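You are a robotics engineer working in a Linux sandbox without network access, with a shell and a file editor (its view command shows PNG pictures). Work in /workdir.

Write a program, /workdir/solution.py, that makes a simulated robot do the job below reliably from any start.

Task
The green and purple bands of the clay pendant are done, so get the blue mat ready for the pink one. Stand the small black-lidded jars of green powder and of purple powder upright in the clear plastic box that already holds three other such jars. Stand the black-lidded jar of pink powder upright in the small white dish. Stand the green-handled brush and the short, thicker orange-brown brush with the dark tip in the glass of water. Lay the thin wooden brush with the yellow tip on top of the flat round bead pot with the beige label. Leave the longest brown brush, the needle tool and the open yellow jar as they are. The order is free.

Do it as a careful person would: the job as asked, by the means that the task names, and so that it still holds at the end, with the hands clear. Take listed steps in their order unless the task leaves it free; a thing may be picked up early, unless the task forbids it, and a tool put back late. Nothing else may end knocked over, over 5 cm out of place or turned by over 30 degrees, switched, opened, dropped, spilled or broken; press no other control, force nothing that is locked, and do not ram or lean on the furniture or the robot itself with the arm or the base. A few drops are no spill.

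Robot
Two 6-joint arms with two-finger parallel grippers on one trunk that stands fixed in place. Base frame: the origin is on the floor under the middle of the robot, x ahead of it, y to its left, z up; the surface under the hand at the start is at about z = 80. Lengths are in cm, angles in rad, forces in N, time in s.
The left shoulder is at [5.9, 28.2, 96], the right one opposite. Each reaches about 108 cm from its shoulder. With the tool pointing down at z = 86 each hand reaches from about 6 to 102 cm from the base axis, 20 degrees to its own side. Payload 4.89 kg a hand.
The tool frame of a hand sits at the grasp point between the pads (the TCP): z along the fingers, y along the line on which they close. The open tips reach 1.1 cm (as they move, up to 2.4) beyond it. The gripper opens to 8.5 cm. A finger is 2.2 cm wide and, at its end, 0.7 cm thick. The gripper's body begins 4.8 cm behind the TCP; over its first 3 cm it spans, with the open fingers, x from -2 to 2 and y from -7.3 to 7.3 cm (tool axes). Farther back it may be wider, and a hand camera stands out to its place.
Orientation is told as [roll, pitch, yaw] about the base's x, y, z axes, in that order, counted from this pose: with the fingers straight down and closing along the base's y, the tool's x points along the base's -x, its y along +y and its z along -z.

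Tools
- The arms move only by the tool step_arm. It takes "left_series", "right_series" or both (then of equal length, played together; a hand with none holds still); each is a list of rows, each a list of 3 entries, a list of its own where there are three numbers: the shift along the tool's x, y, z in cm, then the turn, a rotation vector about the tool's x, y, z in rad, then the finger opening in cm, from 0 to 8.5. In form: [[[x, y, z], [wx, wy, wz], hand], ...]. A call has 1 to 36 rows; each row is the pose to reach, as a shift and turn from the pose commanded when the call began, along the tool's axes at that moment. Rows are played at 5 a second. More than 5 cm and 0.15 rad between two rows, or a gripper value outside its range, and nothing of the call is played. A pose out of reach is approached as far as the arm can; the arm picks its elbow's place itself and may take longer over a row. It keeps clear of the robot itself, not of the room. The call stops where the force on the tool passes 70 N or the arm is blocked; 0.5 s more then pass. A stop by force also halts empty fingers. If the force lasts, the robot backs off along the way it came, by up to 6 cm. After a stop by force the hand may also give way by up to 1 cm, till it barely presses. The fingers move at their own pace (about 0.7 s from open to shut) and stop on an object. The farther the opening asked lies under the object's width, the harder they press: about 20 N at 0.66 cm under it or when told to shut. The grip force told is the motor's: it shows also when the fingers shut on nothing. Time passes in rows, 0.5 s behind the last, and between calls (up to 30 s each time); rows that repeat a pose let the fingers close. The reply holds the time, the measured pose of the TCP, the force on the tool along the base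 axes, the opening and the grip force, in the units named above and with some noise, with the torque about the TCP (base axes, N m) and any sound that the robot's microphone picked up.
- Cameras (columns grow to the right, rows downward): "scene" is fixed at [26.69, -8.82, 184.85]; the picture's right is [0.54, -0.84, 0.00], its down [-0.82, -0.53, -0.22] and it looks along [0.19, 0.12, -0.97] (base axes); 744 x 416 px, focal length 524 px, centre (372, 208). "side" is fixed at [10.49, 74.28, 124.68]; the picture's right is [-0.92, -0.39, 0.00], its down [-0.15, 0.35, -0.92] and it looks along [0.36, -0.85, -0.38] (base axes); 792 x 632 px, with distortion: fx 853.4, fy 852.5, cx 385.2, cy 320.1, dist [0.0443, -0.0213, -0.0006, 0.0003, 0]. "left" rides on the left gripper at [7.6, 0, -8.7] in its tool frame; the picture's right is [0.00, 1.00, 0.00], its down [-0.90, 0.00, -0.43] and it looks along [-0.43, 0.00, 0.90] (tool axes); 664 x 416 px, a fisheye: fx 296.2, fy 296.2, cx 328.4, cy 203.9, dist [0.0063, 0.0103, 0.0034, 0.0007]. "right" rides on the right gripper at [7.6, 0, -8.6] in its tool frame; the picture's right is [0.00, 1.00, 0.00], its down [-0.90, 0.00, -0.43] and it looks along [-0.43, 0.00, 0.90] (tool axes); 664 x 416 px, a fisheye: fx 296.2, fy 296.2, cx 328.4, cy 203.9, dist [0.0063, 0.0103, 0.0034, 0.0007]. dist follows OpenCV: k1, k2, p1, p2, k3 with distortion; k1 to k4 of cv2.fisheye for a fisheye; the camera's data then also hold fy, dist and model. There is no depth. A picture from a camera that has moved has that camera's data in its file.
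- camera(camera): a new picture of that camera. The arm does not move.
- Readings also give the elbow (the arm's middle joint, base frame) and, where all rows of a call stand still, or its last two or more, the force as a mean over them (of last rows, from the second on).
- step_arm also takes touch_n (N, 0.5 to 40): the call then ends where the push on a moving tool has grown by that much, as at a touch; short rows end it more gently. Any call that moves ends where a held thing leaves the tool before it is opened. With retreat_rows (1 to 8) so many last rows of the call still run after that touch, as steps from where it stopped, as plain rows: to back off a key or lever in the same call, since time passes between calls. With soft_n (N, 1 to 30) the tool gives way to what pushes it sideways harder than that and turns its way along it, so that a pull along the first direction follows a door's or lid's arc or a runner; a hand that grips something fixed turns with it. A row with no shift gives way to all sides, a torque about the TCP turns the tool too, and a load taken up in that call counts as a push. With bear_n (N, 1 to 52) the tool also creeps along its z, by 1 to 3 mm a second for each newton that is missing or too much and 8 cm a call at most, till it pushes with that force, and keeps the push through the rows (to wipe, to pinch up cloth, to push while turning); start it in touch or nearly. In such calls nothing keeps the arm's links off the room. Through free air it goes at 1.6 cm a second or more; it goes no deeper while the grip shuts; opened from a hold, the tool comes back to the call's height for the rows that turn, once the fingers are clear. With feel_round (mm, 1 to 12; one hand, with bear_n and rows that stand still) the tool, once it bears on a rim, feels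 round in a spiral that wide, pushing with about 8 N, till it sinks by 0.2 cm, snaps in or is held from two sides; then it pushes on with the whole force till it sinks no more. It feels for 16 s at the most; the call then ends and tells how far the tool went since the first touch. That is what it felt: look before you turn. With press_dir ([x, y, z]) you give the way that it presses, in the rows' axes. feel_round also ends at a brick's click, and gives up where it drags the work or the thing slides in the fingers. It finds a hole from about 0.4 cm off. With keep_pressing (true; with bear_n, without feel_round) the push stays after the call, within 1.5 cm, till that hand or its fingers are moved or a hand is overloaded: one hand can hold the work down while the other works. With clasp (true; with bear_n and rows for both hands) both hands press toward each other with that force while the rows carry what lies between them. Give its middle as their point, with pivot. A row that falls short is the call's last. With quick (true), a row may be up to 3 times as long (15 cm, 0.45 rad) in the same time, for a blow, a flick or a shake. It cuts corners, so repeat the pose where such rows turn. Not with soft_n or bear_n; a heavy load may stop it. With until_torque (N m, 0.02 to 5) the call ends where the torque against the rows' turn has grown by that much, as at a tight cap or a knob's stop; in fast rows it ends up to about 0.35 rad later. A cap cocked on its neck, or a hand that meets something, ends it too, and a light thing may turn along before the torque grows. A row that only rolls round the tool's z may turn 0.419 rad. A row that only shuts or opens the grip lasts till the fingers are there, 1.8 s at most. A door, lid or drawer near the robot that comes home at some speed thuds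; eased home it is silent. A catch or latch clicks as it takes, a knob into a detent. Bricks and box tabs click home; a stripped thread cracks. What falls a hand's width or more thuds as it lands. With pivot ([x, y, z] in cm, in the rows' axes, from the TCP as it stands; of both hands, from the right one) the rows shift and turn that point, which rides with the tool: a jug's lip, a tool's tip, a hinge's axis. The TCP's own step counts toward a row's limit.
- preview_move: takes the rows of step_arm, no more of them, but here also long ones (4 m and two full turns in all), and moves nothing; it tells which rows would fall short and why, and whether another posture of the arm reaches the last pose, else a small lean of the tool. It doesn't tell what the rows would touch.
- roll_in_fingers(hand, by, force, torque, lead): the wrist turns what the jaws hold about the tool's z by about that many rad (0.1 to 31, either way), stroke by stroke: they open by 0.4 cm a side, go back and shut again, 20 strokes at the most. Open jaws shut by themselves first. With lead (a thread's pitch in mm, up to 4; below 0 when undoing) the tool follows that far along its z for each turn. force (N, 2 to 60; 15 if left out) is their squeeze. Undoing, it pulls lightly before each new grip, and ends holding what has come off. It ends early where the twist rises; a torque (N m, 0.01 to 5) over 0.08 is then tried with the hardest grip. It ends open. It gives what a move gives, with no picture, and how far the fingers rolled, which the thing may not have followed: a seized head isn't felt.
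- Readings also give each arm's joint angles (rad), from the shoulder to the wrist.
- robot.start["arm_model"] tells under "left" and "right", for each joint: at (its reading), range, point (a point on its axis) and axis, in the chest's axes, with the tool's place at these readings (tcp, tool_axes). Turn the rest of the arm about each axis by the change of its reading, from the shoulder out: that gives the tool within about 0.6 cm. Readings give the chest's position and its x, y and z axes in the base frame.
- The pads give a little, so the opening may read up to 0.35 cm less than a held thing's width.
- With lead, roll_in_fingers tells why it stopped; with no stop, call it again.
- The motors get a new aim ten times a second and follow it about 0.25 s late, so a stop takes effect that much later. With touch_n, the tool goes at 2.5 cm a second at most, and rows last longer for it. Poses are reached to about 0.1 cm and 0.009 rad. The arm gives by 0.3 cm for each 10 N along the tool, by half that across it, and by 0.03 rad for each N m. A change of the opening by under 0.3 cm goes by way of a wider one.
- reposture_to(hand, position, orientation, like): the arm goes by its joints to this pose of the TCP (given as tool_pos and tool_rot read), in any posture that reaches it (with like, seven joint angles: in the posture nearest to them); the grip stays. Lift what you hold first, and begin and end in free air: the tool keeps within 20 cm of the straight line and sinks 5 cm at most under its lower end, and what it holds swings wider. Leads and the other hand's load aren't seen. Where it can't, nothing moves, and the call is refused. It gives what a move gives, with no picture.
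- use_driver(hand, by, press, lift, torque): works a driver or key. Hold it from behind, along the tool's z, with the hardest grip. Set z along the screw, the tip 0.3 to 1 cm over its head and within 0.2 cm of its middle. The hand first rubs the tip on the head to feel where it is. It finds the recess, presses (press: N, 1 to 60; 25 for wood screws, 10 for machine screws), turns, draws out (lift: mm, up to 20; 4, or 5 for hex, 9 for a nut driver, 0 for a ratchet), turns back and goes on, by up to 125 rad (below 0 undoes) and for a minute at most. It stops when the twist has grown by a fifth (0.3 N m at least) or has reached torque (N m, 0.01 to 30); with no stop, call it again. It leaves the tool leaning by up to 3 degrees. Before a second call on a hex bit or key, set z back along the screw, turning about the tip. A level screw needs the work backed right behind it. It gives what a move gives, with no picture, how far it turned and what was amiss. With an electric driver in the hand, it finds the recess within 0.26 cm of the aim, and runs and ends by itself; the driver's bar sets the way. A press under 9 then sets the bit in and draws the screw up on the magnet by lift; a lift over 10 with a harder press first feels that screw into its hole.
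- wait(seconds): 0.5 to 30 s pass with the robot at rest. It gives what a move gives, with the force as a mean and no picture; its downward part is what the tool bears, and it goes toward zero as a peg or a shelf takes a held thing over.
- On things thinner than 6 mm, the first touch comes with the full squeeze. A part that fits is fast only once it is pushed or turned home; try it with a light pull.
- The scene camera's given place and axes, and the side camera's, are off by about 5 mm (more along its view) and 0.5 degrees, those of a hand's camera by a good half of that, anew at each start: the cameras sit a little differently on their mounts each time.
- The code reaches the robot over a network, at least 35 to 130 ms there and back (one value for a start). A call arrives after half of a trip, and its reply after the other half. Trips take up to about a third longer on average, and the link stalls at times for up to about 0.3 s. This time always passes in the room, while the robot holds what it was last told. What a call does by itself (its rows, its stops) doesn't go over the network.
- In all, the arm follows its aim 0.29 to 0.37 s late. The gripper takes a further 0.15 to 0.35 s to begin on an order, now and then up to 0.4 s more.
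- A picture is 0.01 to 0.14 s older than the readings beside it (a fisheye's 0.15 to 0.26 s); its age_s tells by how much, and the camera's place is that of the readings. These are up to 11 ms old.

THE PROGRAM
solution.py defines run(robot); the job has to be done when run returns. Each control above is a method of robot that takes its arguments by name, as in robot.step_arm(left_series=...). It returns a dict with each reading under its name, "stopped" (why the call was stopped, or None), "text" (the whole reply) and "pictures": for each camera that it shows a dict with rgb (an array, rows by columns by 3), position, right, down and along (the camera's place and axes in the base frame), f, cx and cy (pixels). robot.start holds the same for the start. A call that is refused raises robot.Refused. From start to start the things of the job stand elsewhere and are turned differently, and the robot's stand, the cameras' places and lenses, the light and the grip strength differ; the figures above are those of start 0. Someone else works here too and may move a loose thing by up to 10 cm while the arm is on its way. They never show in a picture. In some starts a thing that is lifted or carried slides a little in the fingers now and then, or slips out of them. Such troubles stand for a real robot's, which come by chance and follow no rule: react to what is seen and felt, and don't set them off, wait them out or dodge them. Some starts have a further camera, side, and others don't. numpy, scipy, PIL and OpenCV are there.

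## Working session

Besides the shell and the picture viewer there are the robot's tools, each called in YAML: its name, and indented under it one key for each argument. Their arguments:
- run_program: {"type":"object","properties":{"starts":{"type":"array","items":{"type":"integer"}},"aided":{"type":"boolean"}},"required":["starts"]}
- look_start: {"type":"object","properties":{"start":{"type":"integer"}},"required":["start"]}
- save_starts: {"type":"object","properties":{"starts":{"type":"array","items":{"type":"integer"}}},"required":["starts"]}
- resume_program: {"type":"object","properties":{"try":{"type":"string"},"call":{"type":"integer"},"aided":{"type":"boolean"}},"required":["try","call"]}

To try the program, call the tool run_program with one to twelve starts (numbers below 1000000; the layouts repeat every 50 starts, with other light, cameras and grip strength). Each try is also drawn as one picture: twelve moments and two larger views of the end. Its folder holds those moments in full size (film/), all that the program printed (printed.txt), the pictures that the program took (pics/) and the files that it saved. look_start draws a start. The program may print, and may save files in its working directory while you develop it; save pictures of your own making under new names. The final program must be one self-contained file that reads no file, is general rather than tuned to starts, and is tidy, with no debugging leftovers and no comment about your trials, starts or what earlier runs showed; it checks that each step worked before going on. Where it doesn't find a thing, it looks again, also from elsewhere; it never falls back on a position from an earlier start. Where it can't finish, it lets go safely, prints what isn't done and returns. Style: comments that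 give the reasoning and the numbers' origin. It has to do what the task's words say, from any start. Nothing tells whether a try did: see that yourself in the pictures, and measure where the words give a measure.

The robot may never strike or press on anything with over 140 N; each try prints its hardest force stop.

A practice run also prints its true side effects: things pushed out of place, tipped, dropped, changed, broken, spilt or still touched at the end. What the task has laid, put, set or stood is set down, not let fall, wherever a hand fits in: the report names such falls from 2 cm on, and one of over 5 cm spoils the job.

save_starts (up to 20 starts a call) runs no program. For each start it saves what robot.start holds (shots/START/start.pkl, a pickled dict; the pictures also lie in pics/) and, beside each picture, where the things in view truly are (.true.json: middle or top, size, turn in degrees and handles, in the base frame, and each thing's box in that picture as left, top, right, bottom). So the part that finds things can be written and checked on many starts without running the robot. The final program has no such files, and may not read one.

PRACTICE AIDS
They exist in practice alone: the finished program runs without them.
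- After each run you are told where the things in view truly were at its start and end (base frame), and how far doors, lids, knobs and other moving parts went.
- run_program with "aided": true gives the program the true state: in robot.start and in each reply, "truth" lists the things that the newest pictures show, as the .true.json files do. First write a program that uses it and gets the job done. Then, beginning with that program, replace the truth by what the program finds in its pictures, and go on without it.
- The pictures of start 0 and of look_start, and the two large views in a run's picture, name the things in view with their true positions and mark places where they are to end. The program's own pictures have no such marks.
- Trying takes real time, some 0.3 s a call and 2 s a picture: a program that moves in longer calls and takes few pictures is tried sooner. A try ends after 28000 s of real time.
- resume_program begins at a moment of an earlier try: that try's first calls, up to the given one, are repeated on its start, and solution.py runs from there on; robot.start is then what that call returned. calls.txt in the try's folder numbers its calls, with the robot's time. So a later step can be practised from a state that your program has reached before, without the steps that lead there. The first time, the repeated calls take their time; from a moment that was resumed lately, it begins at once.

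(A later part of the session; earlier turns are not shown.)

```bash
cd /workdir && cat src/50_hand.py
```

```text
class Trouble(Exception):
    """A step did not go as planned; the reason is the message."""


class Missing(Trouble):
    """A thing has been looked for everywhere in vain."""


class OutOfReach(Trouble):
    """The arm ended a move short of its pose, without having met anything."""


def wrist_yaw(yaw):
    """The wrist turns 175 degrees each way from the arm's own heading, about 35 over the mat."""
    return wrap(yaw - 35) + 35


class Hand:
    """Moves one gripper between poses that are given as position, yaw and pitch."""

    def __init__(self, robot, side):
        self.robot, self.side = robot, side
        self.mount = np.zeros(6)
        self.opening = 8.5
        self.load = None  # the name of the thing between the fingers
        self.read(robot.start)

    def read(self, reply):
        self.position = np.array(reply[self.side + "_tool_pos"])
        self.axes = Rotation.from_euler("xyz", reply[self.side + "_tool_rot"]).as_matrix() @ TOOL_DOWN
        self.width = reply[self.side + "_width"]
        self.yaw = wrist_yaw(bearing(self.axes[:, 1]) - 90)
        self.pitch = np.degrees(np.arctan2(-self.axes[:, 2] @ heading(self.yaw), -self.axes[2, 2]))

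    def row(self, pose):
        """Rows count from the measured pose, so each move also corrects the last one's error."""
        turn = Rotation.from_matrix(self.axes.T @ tool_axes(*pose[3:])).as_rotvec()
        return [((pose[:3] - self.position) @ self.axes).tolist(), turn.tolist(), self.opening]

    def play(self, rows, **options):
        """Plays rows and tells whether a touch ended them."""
        reply = self.robot.step_arm(**{self.side + "_series": rows}, **options)
        self.read(reply)
        stopped = reply["stopped"] or ""
        if self.load and ("left the tool" in stopped or not holds(self.load, self.width)):
            lost, self.load = self.load, None
            raise Trouble(f"the {lost} slipped out of the fingers")
        if stopped and "as much as was asked" not in stopped:
            raise Trouble(stopped)
        return bool(stopped)

    def move(self, position=None, yaw=None, pitch=None, opening=None, pace=3.5, touch=None):
        """Goes straight to a pose at up to `pace` cm a row; tells whether it met `touch` N."""
        start = np.r_[self.position, self.yaw, self.pitch]
        goal = np.r_[self.position if position is None else position,
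                     self.yaw if yaw is None else yaw, self.pitch if pitch is None else pitch]
        self.opening = self.opening if opening is None else opening
        way = goal - start
        # Rows may differ by 0.15 rad (8.6 degrees); easing makes the middle ones 1.3 times as long.
        count = int(1 + 1.3 * max(np.linalg.norm(way[:3]) / pace, np.linalg.norm(way[3:]) / 7.8))
        if count > 28:
            return any(self.move(pose[:3], *pose[3:], pace=pace, touch=touch)
                       for pose in (start + way / 2, goal))
        shares = np.minimum(np.arange(1, count + 2) / count, 1)
        shares -= 0.3 * np.sin(2 * np.pi * shares) / (2 * np.pi)
        touched = self.play([self.row(start + share * way) for share in shares],
                            **({"touch_n": touch} if touch else {}))
        miss = goal - np.r_[self.position, self.yaw, self.pitch]
        if not touched and (np.linalg.norm(miss[:3]) > 1.2 or np.abs(miss[3:]).max() > 4):
            raise OutOfReach("the arm did not get there")
        return touched

    def rise(self, z):
        if self.position[2] < z - 0.3:
            self.move(at(self.position, z))

    @property
    def pressing(self):
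        return self.width > self.opening + 0.15

    def grip(self, opening):
        """The first row lasts till the fingers are there; the others let the grip settle."""
        self.opening = opening
        self.play([[[0, 0, 0], [0, 0, 0], opening]] * 4)

    def release(self, opening):
        self.load = None
        self.grip(opening)

    def look(self):
        picture = self.robot.camera(camera=self.side)["pictures"][self.side]
        return View(picture, self.width, self.mount, self.load in POWDERS)


def holds(name, width):
    """Whether an opening fits the thing: jars read 3.6 cm, brushes 0.4 to 0.6, nothing 0.02."""
    return 3.1 < width < 4.2 if name in POWDERS else 0.15 < width < 1.0


def outline(position, yaw, pitch, opening):
    """Spheres (x, y, z, radius) that cover the gripper, after the data sheet."""
    tip, side = tip_reach(opening), opening / 2
    spheres = np.array([(x, end * y, z, radius) for end in (-1, 1) for x, y, z, radius in (
        (-0.7, side + 0.4, tip - 0.5, 0.5), (0.7, side + 0.4, tip - 0.5, 0.5),  # fingertips
        (0, side + 1.0, tip - 2.5, 1.2), (0, side + 2.4, tip - 5.0, 1.8),  # fingers and links
        (0, 5.0, -6.5, 2.3), (0, 0, -8.5, 4.0), (0, 0, -15.0, 5.5),  # body and wrist
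        (7.6, 0, -10.5, 3.2))])  # camera
    return np.column_stack([position + spheres[:, :3] @ tool_axes(yaw, pitch).T, spheres[:, 3]])


def clearance(spheres, posts):
    """The least gap between spheres and upright cylinders (x, y, top, radius)."""
    if not len(posts):
        return np.inf
    beside = np.linalg.norm(spheres[:, None, :2] - posts[:, :2], axis=2) - posts[:, 3]
    above = spheres[:, None, 2] - posts[:, 2]
    gaps = np.hypot(np.maximum(beside, 0), np.maximum(above, 0)) + np.minimum(np.maximum(beside, above), 0)
    return (gaps - spheres[:, 3:]).min()
```

```bash
cd /workdir && cat src/60_job.py
```

```text
# ------------------------------------------------------------------------------------------------
# The job

# What goes where. The jars go first, while nothing tall stands in the glass; the brush on the
# pot goes last, because it only rests there and the hand should not have to work beside it.
GOALS = {"green jar": "box", "purple jar": "box", "pink jar": "dish",
         "short brush": "glass", "green brush": "glass", "yellow-tipped brush": "bead pot"}

PARKED = {"left": (45, 58, 110), "right": (45, -50, 110)}  # beside the mat, out of the pictures
TRAVEL = BENCH + 16  # an empty hand's fingertips pass well over the glass at this height
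JAR_GRIP = 0.9  # the TCP over a lid's top: the pads cover the lid and stay above the dish's rim
BRUSH_GRIP = 2.1  # the TCP over a brush's axis when the shut fingertips touch the mat
STEEP = 66  # a brush goes into the glass at this slope; let go, it leans at about 52 degrees
ASTRAY = 1.2  # a ring farther than this from its known place means that the thing was moved


class Job:
    """The right hand does the work; the left one only lends its camera at the glass."""

    def __init__(self, robot):
        self.robot = robot
        self.hand, self.observer = Hand(robot, "right"), Hand(robot, "left")
        self.mat = None  # its corners
        self.box = None
        self.places = {}  # the rings of the round things
        self.lying, self.standing = {}, {}  # the brushes on the bench and in the glass
        self.views = []  # the latest views in which something was looked for
        self.looks = 0
        self.taken = None  # the position and yaw in which the load was gripped
        self.reach = None  # how far the tip of a held brush is from the fingers
        self.felt = []  # places in the box at which the load met something unseen
        self.put = {}  # where a jar or a brush's tip was set down, counted from its goal
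        self.mishap = None  # where the hand was when the last step went wrong
        self.done = set()

    # Getting about

    def posts(self, without=None):
        """What is known to stand up from the bench, as upright cylinders (x, y, top, radius)."""
        posts = [(*place, RINGS.get(name, RINGS["jar"]).radius + 0.1)
                 for name, place in self.places.items() if name != without]
        posts += [(*point, 0.5) for brush in self.standing.values()
                  for point in brush.behind_tip(np.arange(8.0, brush.length + 1)) + 0.5 * UP]
        return np.array(posts).reshape(-1, 4)

    def ceiling(self, start, end, reach):
        """The top of the tallest thing within `reach` of a straight way.

        It is never below the glass's rim, because someone may have moved the glass into the way.
        """
        way = np.linspace(start[:2], end[:2], 40)
        return max([RINGS["glass"].z]
                   + [top for x, y, top, radius in self.posts()
                      if np.linalg.norm(way - (x, y), axis=1).min() < radius + reach])

    def travel(self, position, yaw, pitch=0.0, opening=None):
        """Up, across and down. A load goes only as high as it must, in case it slips."""
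        hand = self.hand
        if hand.load in POWDERS:  # it hangs 4.5 cm under the TCP; the fingers spread 4 cm a side
            level = self.ceiling(hand.position, position, 5.5) + 5.5
        elif hand.load:  # a brush sweeps up to 13 cm round the TCP, and hangs 2.4 cm under it
            level = self.ceiling(hand.position, position, 14) + 4
        else:
            level = max(TRAVEL, self.ceiling(hand.position, position, 12) + 5)
        hand.rise(level)
        hand.move(at(position, max(level, position[2])), yaw, pitch, opening)
        if position[2] < level - 0.3:
            hand.move(position)

    def park(self, hand):
        if apart(hand.position, PARKED[hand.side]) > 2:
            hand.rise(BENCH + 24)  # the brushes stand 16 cm high in the glass
            hand.move(PARKED[hand.side], 0, 0)

    def roomy_yaw(self, position, opening, without):
        """The yaw that keeps the gripper clear of other things, by 2 cm if that can be had."""
        posts = self.posts(without)
        return max(range(-90, 91, 15), key=lambda yaw: (
            min(clearance(outline(position, yaw, 0, opening), posts), 2.0) - abs(yaw) / 300))

    # Looking

    def look_at(self, target, yaw, pitch):
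        """A view of a place. An empty hand tilts, to see the jars' sides; a load stays level."""
        pitch, opening = (0, None) if self.hand.load else (pitch, 8.5)
        level = max(TRAVEL, self.ceiling(target, target, 25) + 6)
        lens = tool_axes(yaw, pitch) @ LENS_IN_TOOL
        # The part of the picture that the fingers leave free is centred 13 degrees off their line.
        back = (level + lens[2] - BENCH) * np.tan(np.radians(13 - pitch))
        with contextlib.suppress(OutOfReach):  # a view from a little short of there does as well
            self.travel(at(target - back * heading(yaw) - lens, level), yaw, pitch, opening)
        return self.hand.look()

    def sides(self):
        """Three yaws to look from. They change from look to look, and so do glare and cover."""
        self.looks += 1
        yaws = np.array([-85, 0, 85]) + (0, 25, -25)[self.looks % 3]
        return yaws if self.hand.yaw < 0 else yaws[::-1]

    def look_round(self, target):
        self.views = [self.look_at(target, yaw, -8) for yaw in self.sides()]
        return self.views

    def survey(self):
        """Looks at both halves of the mat from three sides, each at another tilt."""
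        corners = self.mat
        length = max(corners[1] - corners[0], corners[2] - corners[1], key=np.linalg.norm)
        halves = sorted((corners.mean(0) + end * 0.22 * length for end in (-1, 1)),
                        key=lambda half: apart(half, self.hand.position))
        self.views = [self.look_at(half, yaw, pitch)
                      for half, pitches in zip(halves, ((-12, 20, 2), (20, -12, 2)))
                      for yaw, pitch in zip(self.sides(), pitches)]
        return self.views

    def scene(self):
        return View(self.robot.camera(camera="scene")["pictures"]["scene"])

    def accounted_for(self, lid):
        """Whether a lid is that of a jar in the box or the dish, or of one whose place is known."""
        known = [name for name in POWDERS if name in self.places]
        known += ["dish"] * ("pink jar" in self.done and "dish" in self.places)
        return (any(apart(lid, self.places[name]) < 2 for name in known)
                or self.box is not None and self.box.inside(lid) > 0)

    def recognise(self, views, names, centre=None):
        """Finds the named things within 15 cm of `centre`, or else on and round the mat."""
        half = 15
        if centre is None:
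            centre, half = self.mat.mean(0), np.ptp(self.mat[:, :2], axis=0) / 2 + 9
        found = {name: find_round(views, name, centre, half) for name in names if name in RINGS}
        found = {name: place for name, place in found.items() if place is not None}
        if set(names) & set(POWDERS):
            lids = [lid for lid in find_lids(views, centre, half) if not self.accounted_for(lid)]
            wanting = [name for name in POWDERS if name not in {*self.places, *self.done}]
            found.update(name_jars(views, lids, wanting))
        self.places.update(found)
        if set(names) & set(BRUSHES):
            brushes = {name: brush for name, brush in find_brushes(views, centre, half).items()
                       if name in names}
            self.lying.update(brushes)
            found.update(brushes)
        return all(name in found for name in names)

    def search(self, name, near):
        """Finds a thing anew: round the place given, if any, and then twice over the whole mat."""
        self.places.pop(name, None)
        self.lying.pop(name, None)
        if near is not None and self.recognise(self.look_round(near), [name], near):
            return
        if not any(self.recognise(self.survey(), [name]) for _ in range(2)):
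            raise Missing(f"the {name} is not to be seen")

    def box_among(self, guesses):
        for guess in guesses:
            self.box = find_box(self.look_round(guess), guess)
            if self.box is not None:
                return True
        return False

    def search_box(self, near):
        """Finds the box anew: at the place given, close by it, and then all round the mat."""
        if near is not None and (self.box_among([near])
                                 or self.box_among(jar_clusters(self.views, near, 16))):
            return
        views = self.survey() + [self.scene()]
        if not self.box_among(jar_clusters(views, self.mat.mean(0), 60)):
            raise Missing("the box is not to be seen")

    def where(self, goal):
        if goal == "box":
            return None if self.box is None else self.box.centre
        return self.places.get(goal)

    def locate(self, goal):
        """Finds a goal anew, and tells whether it is still where it was."""
        before = self.where(goal)
        if goal == "box":
            self.search_box(before)
        else:
            self.search(goal, before)
        return before is not None and apart(before, self.where(goal)) < 0.5

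    def get_bearings(self):
        """Finds the mat, sets the hand camera right on it, and finds everything else."""
        views = [View(self.robot.start["pictures"][hand.side], hand.width)
                 for hand in (self.hand, self.observer)]
        self.park(self.observer)
        self.park(self.hand)
        scene = self.scene()
        self.mat = find_mat(views + [scene])
        if self.mat is None:  # then the hand camera sweeps all that is within easy reach
            for ahead, aside in itertools.product((45, 70), (-30, 0, 30)):
                self.hand.move((ahead, aside, BENCH + 32), 0, 0)
                views.append(self.hand.look())
            self.mat = find_mat(views)
        if self.mat is None:
            raise Missing("the blue mat is not to be seen")
        views = self.survey()
        self.hand.mount = calibrate(views, self.mat.mean(0))
        self.box_among(jar_clusters(views + [scene], self.mat.mean(0), 60))
        self.recognise(views, [*GOALS, "dish", "glass", "bead pot"])

    def ring_under_hand(self, kind, place):
        """A round thing's ring if the hand camera shows it at its known place, or None."""
        return next((ring for ring in rings([self.hand.look()], kind, place, ASTRAY + 1.5)
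                     if apart(ring, place) < ASTRAY), None)

    # Taking

    def descend(self, position):
        """Goes down through what should be free air, feeling for anything that is not."""
        if self.hand.move(position, pace=1.0, touch=5):
            raise Trouble("something is in the way of the fingers")

    def grasp(self, name, opening):
        self.taken = self.hand.position, self.hand.yaw
        self.hand.grip(opening)
        if not holds(name, self.hand.width):
            raise Trouble(f"the fingers missed the {name}")
        self.hand.load = name

    def take_jar(self, name):
        """Grips a jar by its lid, from above, with 1 cm to spare on each side."""
        lid = self.places[name]
        self.travel(lid + 6.5 * UP, self.roomy_yaw(lid + JAR_GRIP * UP, 5.5, name), opening=5.5)
        lid = self.ring_under_hand("jar", lid)
        if lid is None:
            raise Trouble(f"the {name} is no longer where it was")
        self.hand.move(lid + 4.0 * UP)
        self.descend(lid + JAR_GRIP * UP)
        self.grasp(name, 2.5)  # over 0.66 cm under its width gives the full 20 N
        del self.places[name]

    def grip_point(self, view, brush, wanted):
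        """How far behind the tip to grip: near `wanted`, with bare mat under both fingertips."""
        across, posts = np.cross(UP, brush.along), self.posts()
        # The fingertips' footprints, on either side of the brush, at an opening of 1.8 cm.
        footprint = np.linspace(-1.3, 1.3, 14), np.r_[-1.9:-0.75:0.2, 0.9:2.0:0.2]

        def worth(distance):
            point = brush.behind_tip(distance)
            shades, seen = fuse([view], strip(at(point, BENCH), brush.along, across, *footprint))
            bare = (mat_blue(shades) | ~seen).mean()
            gap = clearance(outline(point + BRUSH_GRIP * UP, bearing(brush.along), 0, 1.8), posts)
            return 5 * bare + min(gap, 1.0) - 0.1 * abs(distance - wanted)

        return max(wanted + np.arange(-1.5, 1.6, 0.5), key=worth)

    def take_brush(self, name):
        """Grips a brush with the camera on the side of its butt, so that the tip can point down."""
        hand, brush = self.hand, self.lying[name]
        # For the glass, 11.5 cm from the tip keeps the fingers over the rim, 7 cm above its floor.
        wanted = 11.5 if GOALS[name] == "glass" else brush.length / 2
        self.travel(at(brush.behind_tip(wanted), BENCH + 10.5), wrist_yaw(bearing(brush.along)),
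                    opening=5)
        view = hand.look()
        brush = find_brush_again([view], name, brush)
        if brush is None:
            raise Trouble(f"the {name} is no longer where it was")
        self.reach = self.grip_point(view, brush, wanted)
        point = brush.behind_tip(self.reach)
        # The brushes lie close together, so the fingers open by no more than 1.8 cm.
        hand.move(point + 6.5 * UP, wrist_yaw(bearing(brush.along)), opening=1.8)
        self.descend(point + (BRUSH_GRIP + 0.6) * UP)
        # So thin a thing is only held well with the fingertips right down on the mat.
        hand.move(point + (BRUSH_GRIP - 0.5) * UP, pace=0.3, touch=4)
        self.grasp(name, 0.0)
        del self.lying[name]
        self.standing.pop(name, None)
        # The glass widens upward, so an end that lies close to it is first drawn away.
        if "glass" in self.places:
            for end, way in ((brush.tip, -1), (brush.behind_tip(brush.length), 1)):
                short = RINGS["glass"].radius + 1.3 - apart(end, self.places["glass"])
                if short > 0:
                    hand.move(hand.position + way * short * brush.along + 0.3 * UP, pace=1.0)

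    def fetch(self, name):
        """Takes a thing, after finding it anew if the last step went wrong."""
        goal, self.taken = GOALS[name], None
        if self.mishap is not None or name not in {*self.places, *self.lying}:
            self.search(name, self.mishap)
        # The brush will overhang the pot, so a fresh look has to show what is round that.
        if self.where(goal) is None or goal == "bead pot":
            self.locate(goal)
        (self.take_jar if name in POWDERS else self.take_brush)(name)

    # Setting down. Each way first checks from above that the goal has not been moved, unless
    # it is `confirmed`: a look from three sides has just shown it in the same place.

    def lower_onto(self, position):
        """Lowers the load till it is borne; False if that happens over 1.3 cm too early."""
        if self.hand.move(position + 1.3 * UP, pace=1.0, touch=3):
            return False
        self.hand.move(position - 0.8 * UP, pace=0.3, touch=2.5)
        return True

    def check_goal(self, goal, confirmed):
        ring = self.ring_under_hand(goal, self.places[goal])
        if ring is not None:
            self.places[goal] = ring
        elif not confirmed:
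            raise Trouble(f"the {goal} does not show under the hand")
        return self.places[goal]

    def into_box(self, name, confirmed):
        more_to_come = any(goal == "box" and other not in {name, *self.done}
                           for other, goal in GOALS.items())
        spot = self.box.free_spot(more_to_come, self.felt)
        if spot is None:
            raise Trouble(f"the box has no room for the {name}")
        place = at(spot[0], BENCH + JAR_HEIGHT + JAR_GRIP)
        self.travel(place + 6.5 * UP, spot[1])
        if not (confirmed or self.box.unmoved(self.hand.look())):
            raise Trouble("the box does not show under the hand")
        self.put[name] = place - self.box.centre
        if not self.lower_onto(place):
            self.felt.append(place)
            raise Trouble(f"the {name} does not get down into the box")
        self.hand.release(4.4)  # 0.4 cm a side frees the jar and needs little room

    def into_dish(self, name, confirmed):
        place = at(self.places["dish"], DISH_FLOOR + JAR_HEIGHT + JAR_GRIP)
        yaw = self.roomy_yaw(place, 4.4, "dish")
        # From 3 cm beyond the dish, the jar in the hand hides little of its rim.
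        self.travel(at(place + 3 * heading(yaw), BENCH + 11), yaw)
        place = at(self.check_goal("dish", confirmed), place[2])
        self.hand.move(place + 4.5 * UP)
        if not self.lower_onto(place):
            raise Trouble(f"the {name} does not get down into the dish")
        self.hand.release(4.4)

    def pot_yaw(self, pot):
        """The brush overhangs the pot by 7 cm at each end; this yaw puts those over bare mat."""
        grid = Grid(pot, 12, 0.2)
        shades, seen = fuse(self.views, grid.points(BENCH + 1))
        taken = seen & ~mat_blue(shades) & (np.linalg.norm(grid.xy - pot[:2], axis=2) > 4)
        room = np.minimum(ndimage.distance_transform_edt(~taken) * grid.cell, 1.5)
        ends, posts = np.r_[-10.5:-4:0.5, 4.5:11:0.5][:, None], self.posts(without="bead pot")

        def worth(yaw):
            points = pot + ends * heading(yaw) + BRUSH_RADIUS * UP
            gap = min(clearance(np.insert(points, 3, BRUSH_RADIUS, 1), posts),
                      clearance(outline(pot + 2.4 * UP, yaw, 0, 2), posts), 1.0)
            return grid.sample(room, points).mean() + gap - abs(yaw - self.hand.yaw) / 1000

        return max(range(-85, 130, 5), key=worth)

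    def onto_pot(self, name, confirmed):
        """Lays the brush with its middle on the pot's middle, where it cannot tip off."""
        self.travel(at(self.places["bead pot"], BENCH + 11), self.hand.yaw)
        pot = self.check_goal("bead pot", confirmed)
        yaw = self.pot_yaw(pot)
        self.put[name] = brush_length(name) / 2 * heading(yaw) + BRUSH_RADIUS * UP
        place = pot + self.put[name] - self.reach * heading(yaw) + BRUSH_GRIP * UP
        self.travel(place + 3 * UP, yaw)
        if not self.lower_onto(place):
            raise Trouble(f"the {name} does not get down onto the pot")
        self.hand.release(2.0)

    def glass_pose(self, glass):
        """The yaw and the tip's place on the floor that keep brush and hand clear of the rest."""
        posts = self.posts(without="glass")
        posts = posts[posts[:, 3] > 0.5]  # the standing brushes are reckoned with as slanted rods
        rods = [point for brush in self.standing.values()
                for point in brush.behind_tip(np.arange(0, brush.length, 0.3))]

        def worth(pose):
            yaw, tip = pose
            axes = tool_axes(yaw, STEEP)
            spheres = outline(tip - axes @ (-self.reach, 0, BRUSH_GRIP), yaw, STEEP, 2.5)
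            gap = min(clearance(spheres, posts), 0.7)
            if rods:
                shaft = tip + np.arange(0, 18, 0.3)[:, None] * axes[:, 0]
                spheres = np.vstack([spheres, np.insert(shaft, 3, BRUSH_RADIUS, 1)])
                gaps = np.linalg.norm(spheres[:, None, :3] - rods, axis=2) - spheres[:, 3:]
                gap = min(gap, gaps.min() - BRUSH_RADIUS)
            # Leaning toward the robot, the handles are out of the way of the rest of the job.
            return gap - abs(yaw) / 200 - 0.1 * apart(tip, glass)

        # With its tip 1.3 cm beyond the middle, the brush nearly leans on the near rim already.
        floor = at(glass, GLASS_FLOOR + 0.2)
        return max(((yaw, floor + 1.3 * heading(yaw) + aside * heading(yaw + 90))
                    for yaw in range(-40, 41, 10) for aside in np.arange(-1.2, 1.3, 0.3)),
                   key=worth)

    def tip_in_hand(self, view):
        """From the TCP to the held brush's tip, after a view from the side: it may have swung."""
        hand = self.hand
        point, along = hand.position + BRUSH_GRIP * hand.axes[:, 2], -hand.axes[:, 0]
        free = np.r_[-5.5:-2:0.2, 2:8.5:0.2]  # what the fingers leave to be seen of it
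        plain, *axis = straighten([view], point, along, hand.axes[:, 2], free, 0.8, 30)
        if plain > 0.35:  # half of what a brush gives
            point, along = axis
        return point + self.reach * along - hand.position

    def into_glass(self, name, confirmed):
        """Tilts the brush tip down and lowers it to the glass's floor before letting go."""
        hand, glass = self.hand, self.places["glass"]
        yaw, floor = self.glass_pose(glass)
        axes = tool_axes(yaw, STEEP)
        to_tip = axes @ (-self.reach, 0, BRUSH_GRIP)
        # Counted from the rim's middle: the tip enters from 2.5 cm above, and moves along to its
        # place on the way down.
        floor = floor - glass
        entry = floor @ axes[:, 1] * axes[:, 1] + 2.5 * UP
        self.travel(at(glass + heading(yaw), (glass + entry - to_tip)[2]), yaw)
        # The tilted hand hides the glass from its own camera, so the other hand watches from the
        # side, far enough off (30 cm) to see both the glass and the whole brush.
        lens = at(glass + 30 * heading(yaw + 90) - 3 * heading(yaw), BENCH + 33)
        self.observer.move(lens - tool_axes(yaw - 90, -42) @ LENS_IN_TOOL, yaw - 90, -42)
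        before = self.observer.look()
        glass = self.check_goal("glass", confirmed)
        hand.move(glass + entry - to_tip, yaw, STEEP)
        to_tip = self.tip_in_hand(self.observer.look())
        hand.move(glass + entry - to_tip)
        if not hand.move(glass + floor - to_tip + 1.2 * UP, pace=1.0, touch=2):
            hand.move(glass + floor - to_tip - 2.0 * UP, pace=0.3, touch=2)
        if (hand.position + to_tip)[2] > (GLASS_FLOOR + glass[2]) / 2:
            raise Trouble(f"the {name} does not get down into the glass")
        if not confirmed and glass_moved(before, self.observer.look(), glass):
            raise Trouble("the glass is no longer where it was")
        hand.release(2.5)
        # Until it has been seen there, the brush is taken to have settled against the rim.
        self.standing[name] = Stick(glass + floor + 1.2 * heading(yaw), -tool_axes(yaw, 55)[:, 0],
                                    brush_length(name))
        hand.move(hand.position - 6 * hand.axes[:, 2])
        self.back_off()

    def deliver(self, name):
        """Sets the load down; where that fails, keeps it, finds the goal anew and tries again."""
        goal, confirmed, self.felt = GOALS[name], False, []
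        set_down = {"box": self.into_box, "dish": self.into_dish, "glass": self.into_glass,
                    "bead pot": self.onto_pot}[goal]
        for _ in range(3):
            try:
                return set_down(name, confirmed)
            except Trouble as trouble:
                if not self.hand.load:
                    raise
                print(f"Trying again: {trouble}.")
                self.back_off()
                confirmed = self.locate(goal)
        return set_down(name, confirmed)

    # Checking

    def in_place(self, name):
        """Whether the latest views show a thing where it belongs."""
        goal, views = GOALS[name], self.views
        place = self.where(goal)
        if goal == "dish":  # the dish's floor leaves a jar 1 cm of play
            return any(apart(lid, place) < 1.6 for lid in find_lids(views, place, 3, DISH_FLOOR))
        if goal == "glass":
            brush = find_standing(views, place, name)
            if brush is not None:
                self.standing[name] = brush
            return brush is not None
        if name not in self.put:
            return False
        put = place + self.put[name]
        if goal == "box":  # no other jar's middle can be as near as one radius
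            return any(apart(lid, put) < JAR_RADIUS and self.box.inside(lid) > 1.0
                       for lid in find_lids(views, place, 9))
        brush = find_brush_again(views, name,
                                 Stick(put, heading(bearing(put - place)), brush_length(name)))
        return brush is not None and apart(brush.centre, place) < RINGS[goal].radius - 1

    def inspect(self, goal, expected):
        """Looks at a goal from three sides, and from three more if an expected thing is amiss."""
        expected = {name for name in expected if GOALS[name] == goal}
        self.done -= expected
        for _ in range(2):
            if not expected <= self.done:
                self.locate(goal)
                self.done |= {name for name in expected - self.done if self.in_place(name)}

    # Carrying on through trouble

    def back_off(self):
        """Brings the hand straight up into free air, with its fingers down."""
        self.park(self.observer)
        if self.hand.pitch > 45:  # at the glass; the brush has to be out before the hand turns
            self.hand.rise(BENCH + 23)
            self.hand.move(pitch=0)
        self.hand.rise(BENCH + 13)

    def let_go(self):
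        """Sets whatever is between the fingers back down where it was taken, and backs off."""
        hand = self.hand
        if hand.pressing and self.taken is not None:
            position, yaw = self.taken
            if np.linalg.norm(hand.position - position) > 1:
                self.back_off()
                self.travel(position + 4 * UP, yaw)
                self.lower_onto(position)
            hand.release(min(hand.width + 1.0, 8.5))
        self.back_off()

    def attempt(self, step, *arguments):
        """Takes a step. If that goes wrong: says why, frees the hand, and returns the trouble."""
        troubles = Trouble, self.robot.Refused
        try:
            return step(*arguments)
        except troubles as trouble:
            print(f"Trouble: {trouble}.")
            self.mishap = at(self.hand.position, BENCH)
            for _ in range(2):  # the load may slip on its way back, too
                with contextlib.suppress(*troubles):
                    self.let_go()
                    break
            return trouble

    def carry_out(self, name):
        self.fetch(name)
        self.deliver(name)
        self.mishap = at(self.hand.position, BENCH)  # where to look if it does not show in place

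    def persist(self, name):
        """Works on one thing until the pictures show it in place, or nothing shows it at all."""
        goal, self.mishap = GOALS[name], None
        for _ in range(5):
            if isinstance(self.attempt(self.carry_out, name), Missing):
                return
            # What slipped over its goal may have come down in the right place.
            if self.where(goal) is not None and apart(self.mishap, self.where(goal)) < 10:
                self.attempt(self.inspect, goal, {name, *self.done})
            if name in self.done:
                return

    def work(self):
        """Does the steps in turn, and looks at all goals again: later work may undo earlier."""
        for _ in range(3):
            for name in GOALS:
                if name not in self.done:
                    self.persist(name)
            for goal in reversed(dict.fromkeys(GOALS.values())):
                self.attempt(self.inspect, goal, GOALS)
            if self.done == set(GOALS):
                return


def run(robot):
    job = Job(robot)
    if any(job.attempt(job.get_bearings) is None for _ in range(2)):
        job.work()
    job.attempt(job.park, job.hand)
    for name, goal in GOALS.items():
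        if name not in job.done:
            print(f"Not done: the {name} is not at the {goal}.")
```

```bash
cd /workdir && cat src/10_geom.py src/15_tint.py src/20_view.py src/25_calib.py src/30_round.py src/32_colour.py
```

```text
import collections
import contextlib
import itertools

import cv2
import numpy as np
from scipy import ndimage, optimize
from scipy.signal import fftconvolve
from scipy.spatial.transform import Rotation

# Lengths are in cm and headings in degrees, in the robot's base frame.

TOOL_DOWN = np.diag([-1.0, 1.0, -1.0])  # the tool's axes at roll = pitch = yaw = 0
LENS_IN_TOOL = np.array([7.6, 0.0, -8.6])  # the hand camera's place, from the data sheet
UP = np.array([0.0, 0.0, 1.0])
BENCH = 80.1


def heading(angle):
    """The level unit vector that points `angle` degrees left of straight ahead."""
    return np.array([np.cos(np.radians(angle)), np.sin(np.radians(angle)), 0.0])


def bearing(vector):
    return float(np.degrees(np.arctan2(vector[1], vector[0])))


def wrap(angle, period=360.0):
    return (angle + period / 2) % period - period / 2


def at(point, z):
    return np.array([point[0], point[1], z], float)


def unit(vectors):
    return vectors / np.maximum(np.linalg.norm(vectors, axis=-1, keepdims=True), 1e-9)


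def apart(a, b):
    """Distance seen from above."""
    return float(np.hypot(a[0] - b[0], a[1] - b[1]))


def tool_axes(yaw, pitch=0.0):
    """Fingers down, the camera behind them as seen along `yaw`; pitch swings the tips back."""
    return Rotation.from_euler("yz", [pitch, yaw], degrees=True).as_matrix() @ TOOL_DOWN


def tip_reach(opening):
    """How far the fingertips stand out beyond the TCP: 1.1 cm open, 2.4 cm shut, on an arc."""
    return 2.4 - 1.3 * (max(opening - 1.0, 0.0) / 7.5) ** 2
WARM, GREEN, ROSY, BRIGHT = range(4)
MAT_TINT = np.array([-0.65, -0.12, -0.26, 0.0], np.float32)  # measured; brightness counts from it


def tints(rgb):
    """Log colour ratios, which do not depend on exposure, and the log brightness.

    warm: red over blue (wood +0.8); green: green over red and blue; rosy: red over green.
    """
    red, green, blue = np.moveaxis(np.log(rgb + 8.0), -1, 0)
    return np.stack([red - blue, 2 * green - red - blue, red - green, (red + green + blue) / 3], -1)


def mat_blue(shades):
    """The mat's blue; the caps on the robot's joints are greener (+0.25)."""
    return (shades[..., WARM] < -0.4) & (shades[..., GREEN] < 0.06)
class Grid:
    """A level raster round `centre`: rows run along the base's x, columns along its y."""

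    def __init__(self, centre, half, cell=0.1):
        count = np.ceil(np.broadcast_to(half, 2) / cell).astype(int)
        self.cell = cell
        self.origin = np.asarray(centre[:2], float) - count * cell
        self.shape = tuple(2 * count + 1)
        self.xy = np.stack(np.indices(self.shape), -1) * cell + self.origin

    def points(self, z):
        return np.dstack([self.xy, np.full(self.shape, z)])

    def place(self, index):
        return self.origin + np.asarray(index, float) * self.cell

    def sample(self, field, points, outside=0.0):
        index = (np.asarray(points)[..., :2] - self.origin) / self.cell
        return ndimage.map_coordinates(np.asarray(field, np.float32), np.moveaxis(index, -1, 0),
                                       order=1, cval=outside)


class View:
    """One picture with its camera; tells which colour it shows at any point of the room."""

    def __init__(self, picture, opening=None, mount=None, with_jar=False):
        self.rgb = picture["rgb"].astype(np.float32)
        self.fisheye = picture.get("model") == "fisheye"
        self.focal = np.array([picture["f"], picture.get("fy", picture["f"])])
        self.centre = np.array([picture["cx"], picture["cy"]])
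        self.dist = np.asarray(picture.get("dist", np.zeros(5)), float)
        self.told_eye = np.asarray(picture["position"], float)
        self.told_axes = np.column_stack([picture[k] for k in ("right", "down", "along")])
        self.remount(np.zeros(6) if mount is None else mount)
        self.clear = np.ones(self.rgb.shape[:2], np.float32)
        if opening is not None:
            self.hide_gripper(opening, with_jar)
        # The mat serves as a grey card, which takes out exposure and colour cast.
        shades = tints(self.rgb[::4, ::4])
        card = shades[mat_blue(shades)]
        self.balance = (MAT_TINT - np.median(card, 0) if len(card) > 150
                        else np.array([0, 0, 0, -4.8], np.float32))

    def remount(self, mount):
        """Applies the camera's offset on its mount: a shift and a turn, in its own axes."""
        self.eye = self.told_eye + self.told_axes @ mount[:3]
        self.axes = self.told_axes @ Rotation.from_rotvec(mount[3:]).as_matrix()

    def lens(self, local):
        """Pixels of points that are given in the camera's axes."""
        side, depth = local[..., :2], local[..., 2]
        radius = np.maximum(np.hypot(side[..., 0], side[..., 1]), 1e-6)
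        if self.fisheye:
            angle = np.arctan2(radius, depth)
            bent = angle * (1 + angle ** 2 * np.polyval(self.dist[::-1], angle ** 2))
        else:  # the tangential terms come to less than a pixel
            slope = np.minimum(radius / np.maximum(depth, 1e-3), 2.0)
            bent = slope * (1 + self.dist[0] * slope ** 2 + self.dist[1] * slope ** 4)
        return side * (bent / radius)[..., None] * self.focal + self.centre

    def project(self, points):
        return self.lens((np.asarray(points) - self.eye) @ self.axes)

    def local_rays(self, pixels):
        """Unit rays of a fisheye's pixels, in the camera's axes."""
        flat = (np.asarray(pixels, float) - self.centre) / self.focal
        bent = np.maximum(np.hypot(flat[..., 0], flat[..., 1]), 1e-9)
        angle = bent
        for _ in range(6):
            angle = bent / (1 + angle ** 2 * np.polyval(self.dist[::-1], angle ** 2))
        return np.concatenate([flat * (np.sin(angle) / bent)[..., None],
                               np.cos(angle)[..., None]], -1)

    def hide_gripper(self, opening, with_jar):
        """Blanks the hand's own fingers, links and palm, a jar in it, and the fisheye's rim."""
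        # The camera's axes in the tool frame, from the data sheet.
        camera = np.array([[0, 1, 0], [-0.903, 0, -0.43], [-0.43, 0, 0.903]]).T
        inner, tip = opening / 2 - 0.35, tip_reach(opening)
        # Each part is the hull of bars (half length along x, y, z), 3 mm larger than life.
        finger = [(1.4, inner, tip + 0.3), (1.4, inner + 1.5, tip + 0.3),
                  (1.4, inner, tip - 4.2), (1.6, inner + 2.4, tip - 4.2)]
        links = [(2.0, inner, tip - 3.6), (2.0, inner + 3.8, tip - 3.4),
                 (2.2, 6.2 + opening / 8, -5.2), (2.2, 7.0, -9.0), (2.2, 0.0, -8.0)]
        palm = [(2.2, -3.0, -5.0), (2.2, 3.0, -5.0), (3.8, -4.0, -9.0), (3.8, 4.0, -9.0)]
        jar = [(x, y, z) for x, y in ((2.1, 0), (1.9, 1.1), (1.1, 1.9), (0, 0)) for z in (0.6, 4.9)]
        for part in [finger, links, palm] + [jar] * with_jar:
            for side in (-1, 1):
                corners = np.array([(end * x, side * y, z) for x, y, z in part for end in (-1, 1)])
                outline = self.lens((corners - LENS_IN_TOOL) @ camera)
                cv2.fillConvexPoly(self.clear, cv2.convexHull(outline.astype(np.int32)), 0.0)
        rows, columns = np.indices(self.clear.shape)
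        self.clear[np.hypot(columns - self.centre[0], rows - self.centre[1]) > 1.08 * self.focal[0]] = 0

    def colours(self, points):
        """The colours seen at an array of points, and whether each point is in view."""
        pixels = self.project(points).astype(np.float32)
        shape = pixels.shape[:-1]
        pixels = pixels.reshape(-1, shape[-1], 2)
        rgb = cv2.remap(self.rgb, pixels, None, cv2.INTER_LINEAR, borderMode=cv2.BORDER_REPLICATE)
        seen = cv2.remap(self.clear, pixels, None, cv2.INTER_LINEAR) > 0.99
        return rgb.reshape(*shape, 3), seen.reshape(shape)
def blur(field, sigma):
    return cv2.GaussianBlur(np.asarray(field, np.float32), (0, 0), sigma)


def shrink(mask, cells):
    return cv2.erode(mask.astype(np.uint8), np.ones((2 * cells + 1,) * 2, np.uint8),
                     borderValue=0) > 0


def calibrate(views, centre):
    """Finds how a hand camera sits on its mount (the data sheet allows 3 mm and 0.3 degrees).

    With the right mount, the rays from two pictures of the mat to the same detail meet.
    """
    grid, level = Grid(centre, 28), BENCH + 0.6
    plans = []
    for view in views:
        rgb, seen = view.colours(grid.points(level))
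        grey = np.log(rgb[..., :2].mean(-1) + 20)
        detail = blur(grey, 0.8) - blur(grey, 5)
        detail /= np.sqrt(blur(detail ** 2, 8)) + 0.03
        plans.append((view, np.clip(128 + 60 * detail, 0, 255).astype(np.uint8), seen))
    pairs = []
    for (view_a, plan_a, seen_a), (view_b, plan_b, seen_b) in itertools.combinations(plans, 2):
        start = cv2.goodFeaturesToTrack(plan_a, 150, 0.05, 8, blockSize=7,
                                        mask=shrink(seen_a & seen_b, 12).astype(np.uint8))
        if start is None:
            continue
        flow = dict(winSize=(15, 15), maxLevel=2)
        end, found, error = cv2.calcOpticalFlowPyrLK(plan_a, plan_b, start, None, **flow)
        back = cv2.calcOpticalFlowPyrLK(plan_b, plan_a, end, None, **flow)[0]
        good = ((found > 0) & (error < 18) & (np.linalg.norm(back - start, axis=2) < 0.5))[:, 0]
        pair = []
        for view, cells in ((view_a, start), (view_b, end)):
            spots = np.column_stack([grid.place(cells[good, 0, ::-1]), np.full(good.sum(), level)])
            pair.append((view, unit((spots - view.eye) @ view.axes)))
        pairs.append(pair)

    def residuals(mount, tolerance):
        for view in views:
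            view.remount(mount)
        misses = [np.zeros(0)]
        for (view_a, rays_a), (view_b, rays_b) in pairs:
            normals = unit(np.cross(rays_a @ view_a.axes.T, rays_b @ view_b.axes.T))
            misses.append(normals @ (view_b.eye - view_a.eye) / tolerance)
        misses = np.concatenate(misses)
        # A Cauchy loss leaves out false matches; the data sheet is the prior.
        return np.concatenate([np.sign(misses) * np.sqrt(np.log1p(misses ** 2)),
                               mount / np.repeat([0.3, 0.005], 3)])

    mount = np.zeros(6)
    for tolerance in (0.2, 0.05):
        mount = optimize.least_squares(residuals, mount, args=(tolerance,), x_scale="jac",
                                       max_nfev=20).x
    for view in views:
        view.remount(mount)
    return mount
def edges(views, grid, z, floor=2.0):
    """The views' edges laid onto the level z and added up, and how many views see each cell.

    An edge is a complex number of twice its normal's angle, so dark-to-light and light-to-dark
    agree. Only outlines that really lie at this height fall on the same cells in all views.
    Each is scaled by the contrast near it, down to `floor` grey levels a cell (the grain).
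    """
    total, count = np.zeros(grid.shape, np.complex64), np.zeros(grid.shape, np.float32)
    for view in views:
        rgb, seen = view.colours(grid.points(z))
        along_x, along_y = np.gradient(blur(rgb, 0.7), axis=(0, 1))
        field = ((along_x + 1j * along_y) ** 2).mean(-1)
        strength = np.abs(field)
        total += seen * field / (0.5 * strength + blur(strength, 2.5) + floor ** 2)
        count += seen
    return total, count


def peaks(score, grid, spacing, least, most=12):
    """The best local maxima of a score, as (value, place), refined between the cells."""
    top = (score == ndimage.maximum_filter(score, int(2 * spacing / grid.cell) + 1)) & (score > least)
    found = []
    for index in sorted(map(tuple, np.argwhere(top[1:-1, 1:-1]) + 1), key=lambda i: -score[i])[:most]:
        row, column = index
        fine = [0.5 * (a - c) / min(a - 2 * b + c, -1e-9)
                for a, b, c in (score[row - 1:row + 2, column], score[row, column - 1:column + 2])]
        found.append((float(score[index]), grid.place(np.add(index, fine))))
    return found


def circles(views, grid, radius, z, least):
    """Level circles of this radius at this height, the plainest first."""
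    field, count = edges(views, grid, z)
    offset = Grid((0, 0), radius + 0.4, grid.cell).xy
    spoke = offset[..., 0] + 1j * offset[..., 1]
    ring = np.exp(-0.5 * ((np.abs(spoke) - radius) / 0.07) ** 2)
    ring /= ring.sum()
    match = fftconvolve(field, ring * np.exp(-2j * np.angle(spoke)), "same").real
    # A circle of which the views together show less than half cannot score in full.
    score = match / np.maximum(fftconvolve(count, ring, "same"), 0.5 * len(views))
    return [at(place, z) for _, place in peaks(score, grid, 1.0, least)]
def middle(values, seen):
    """The median over the views (the first axis) that see each point; 0 where none does."""
    seen = np.broadcast_to(seen.reshape(seen.shape + (1,) * (values.ndim - seen.ndim)), values.shape)
    ranked, count = np.sort(np.where(seen, values, np.inf), 0), seen.sum(0, keepdims=True)
    low, high = (np.take_along_axis(ranked, np.maximum(i, 0), 0)[0]
                 for i in ((count - 1) // 2, count // 2))
    return np.where(count[0] > 0, (low + high) / 2, 0).astype(np.float32)


def tints_at(views, points):
    """The balanced tints of an array of points in each view, and which views see them."""
    shots = [view.colours(points) for view in views]
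    return (np.stack([tints(rgb) + view.balance for view, (rgb, _) in zip(views, shots)]),
            np.stack([seen for _, seen in shots]))


def fuse(views, points):
    """The tints that the views agree on, and whether any of them sees the point."""
    shades, seen = tints_at(views, points)
    return middle(shades, seen), seen.any(0)


def disc(centre, radius, cell=0.2):
    """Points that cover a level disc."""
    offset = Grid((0, 0), radius, cell).points(0.0).reshape(-1, 3)
    return centre + offset[np.linalg.norm(offset, axis=1) <= radius]
```

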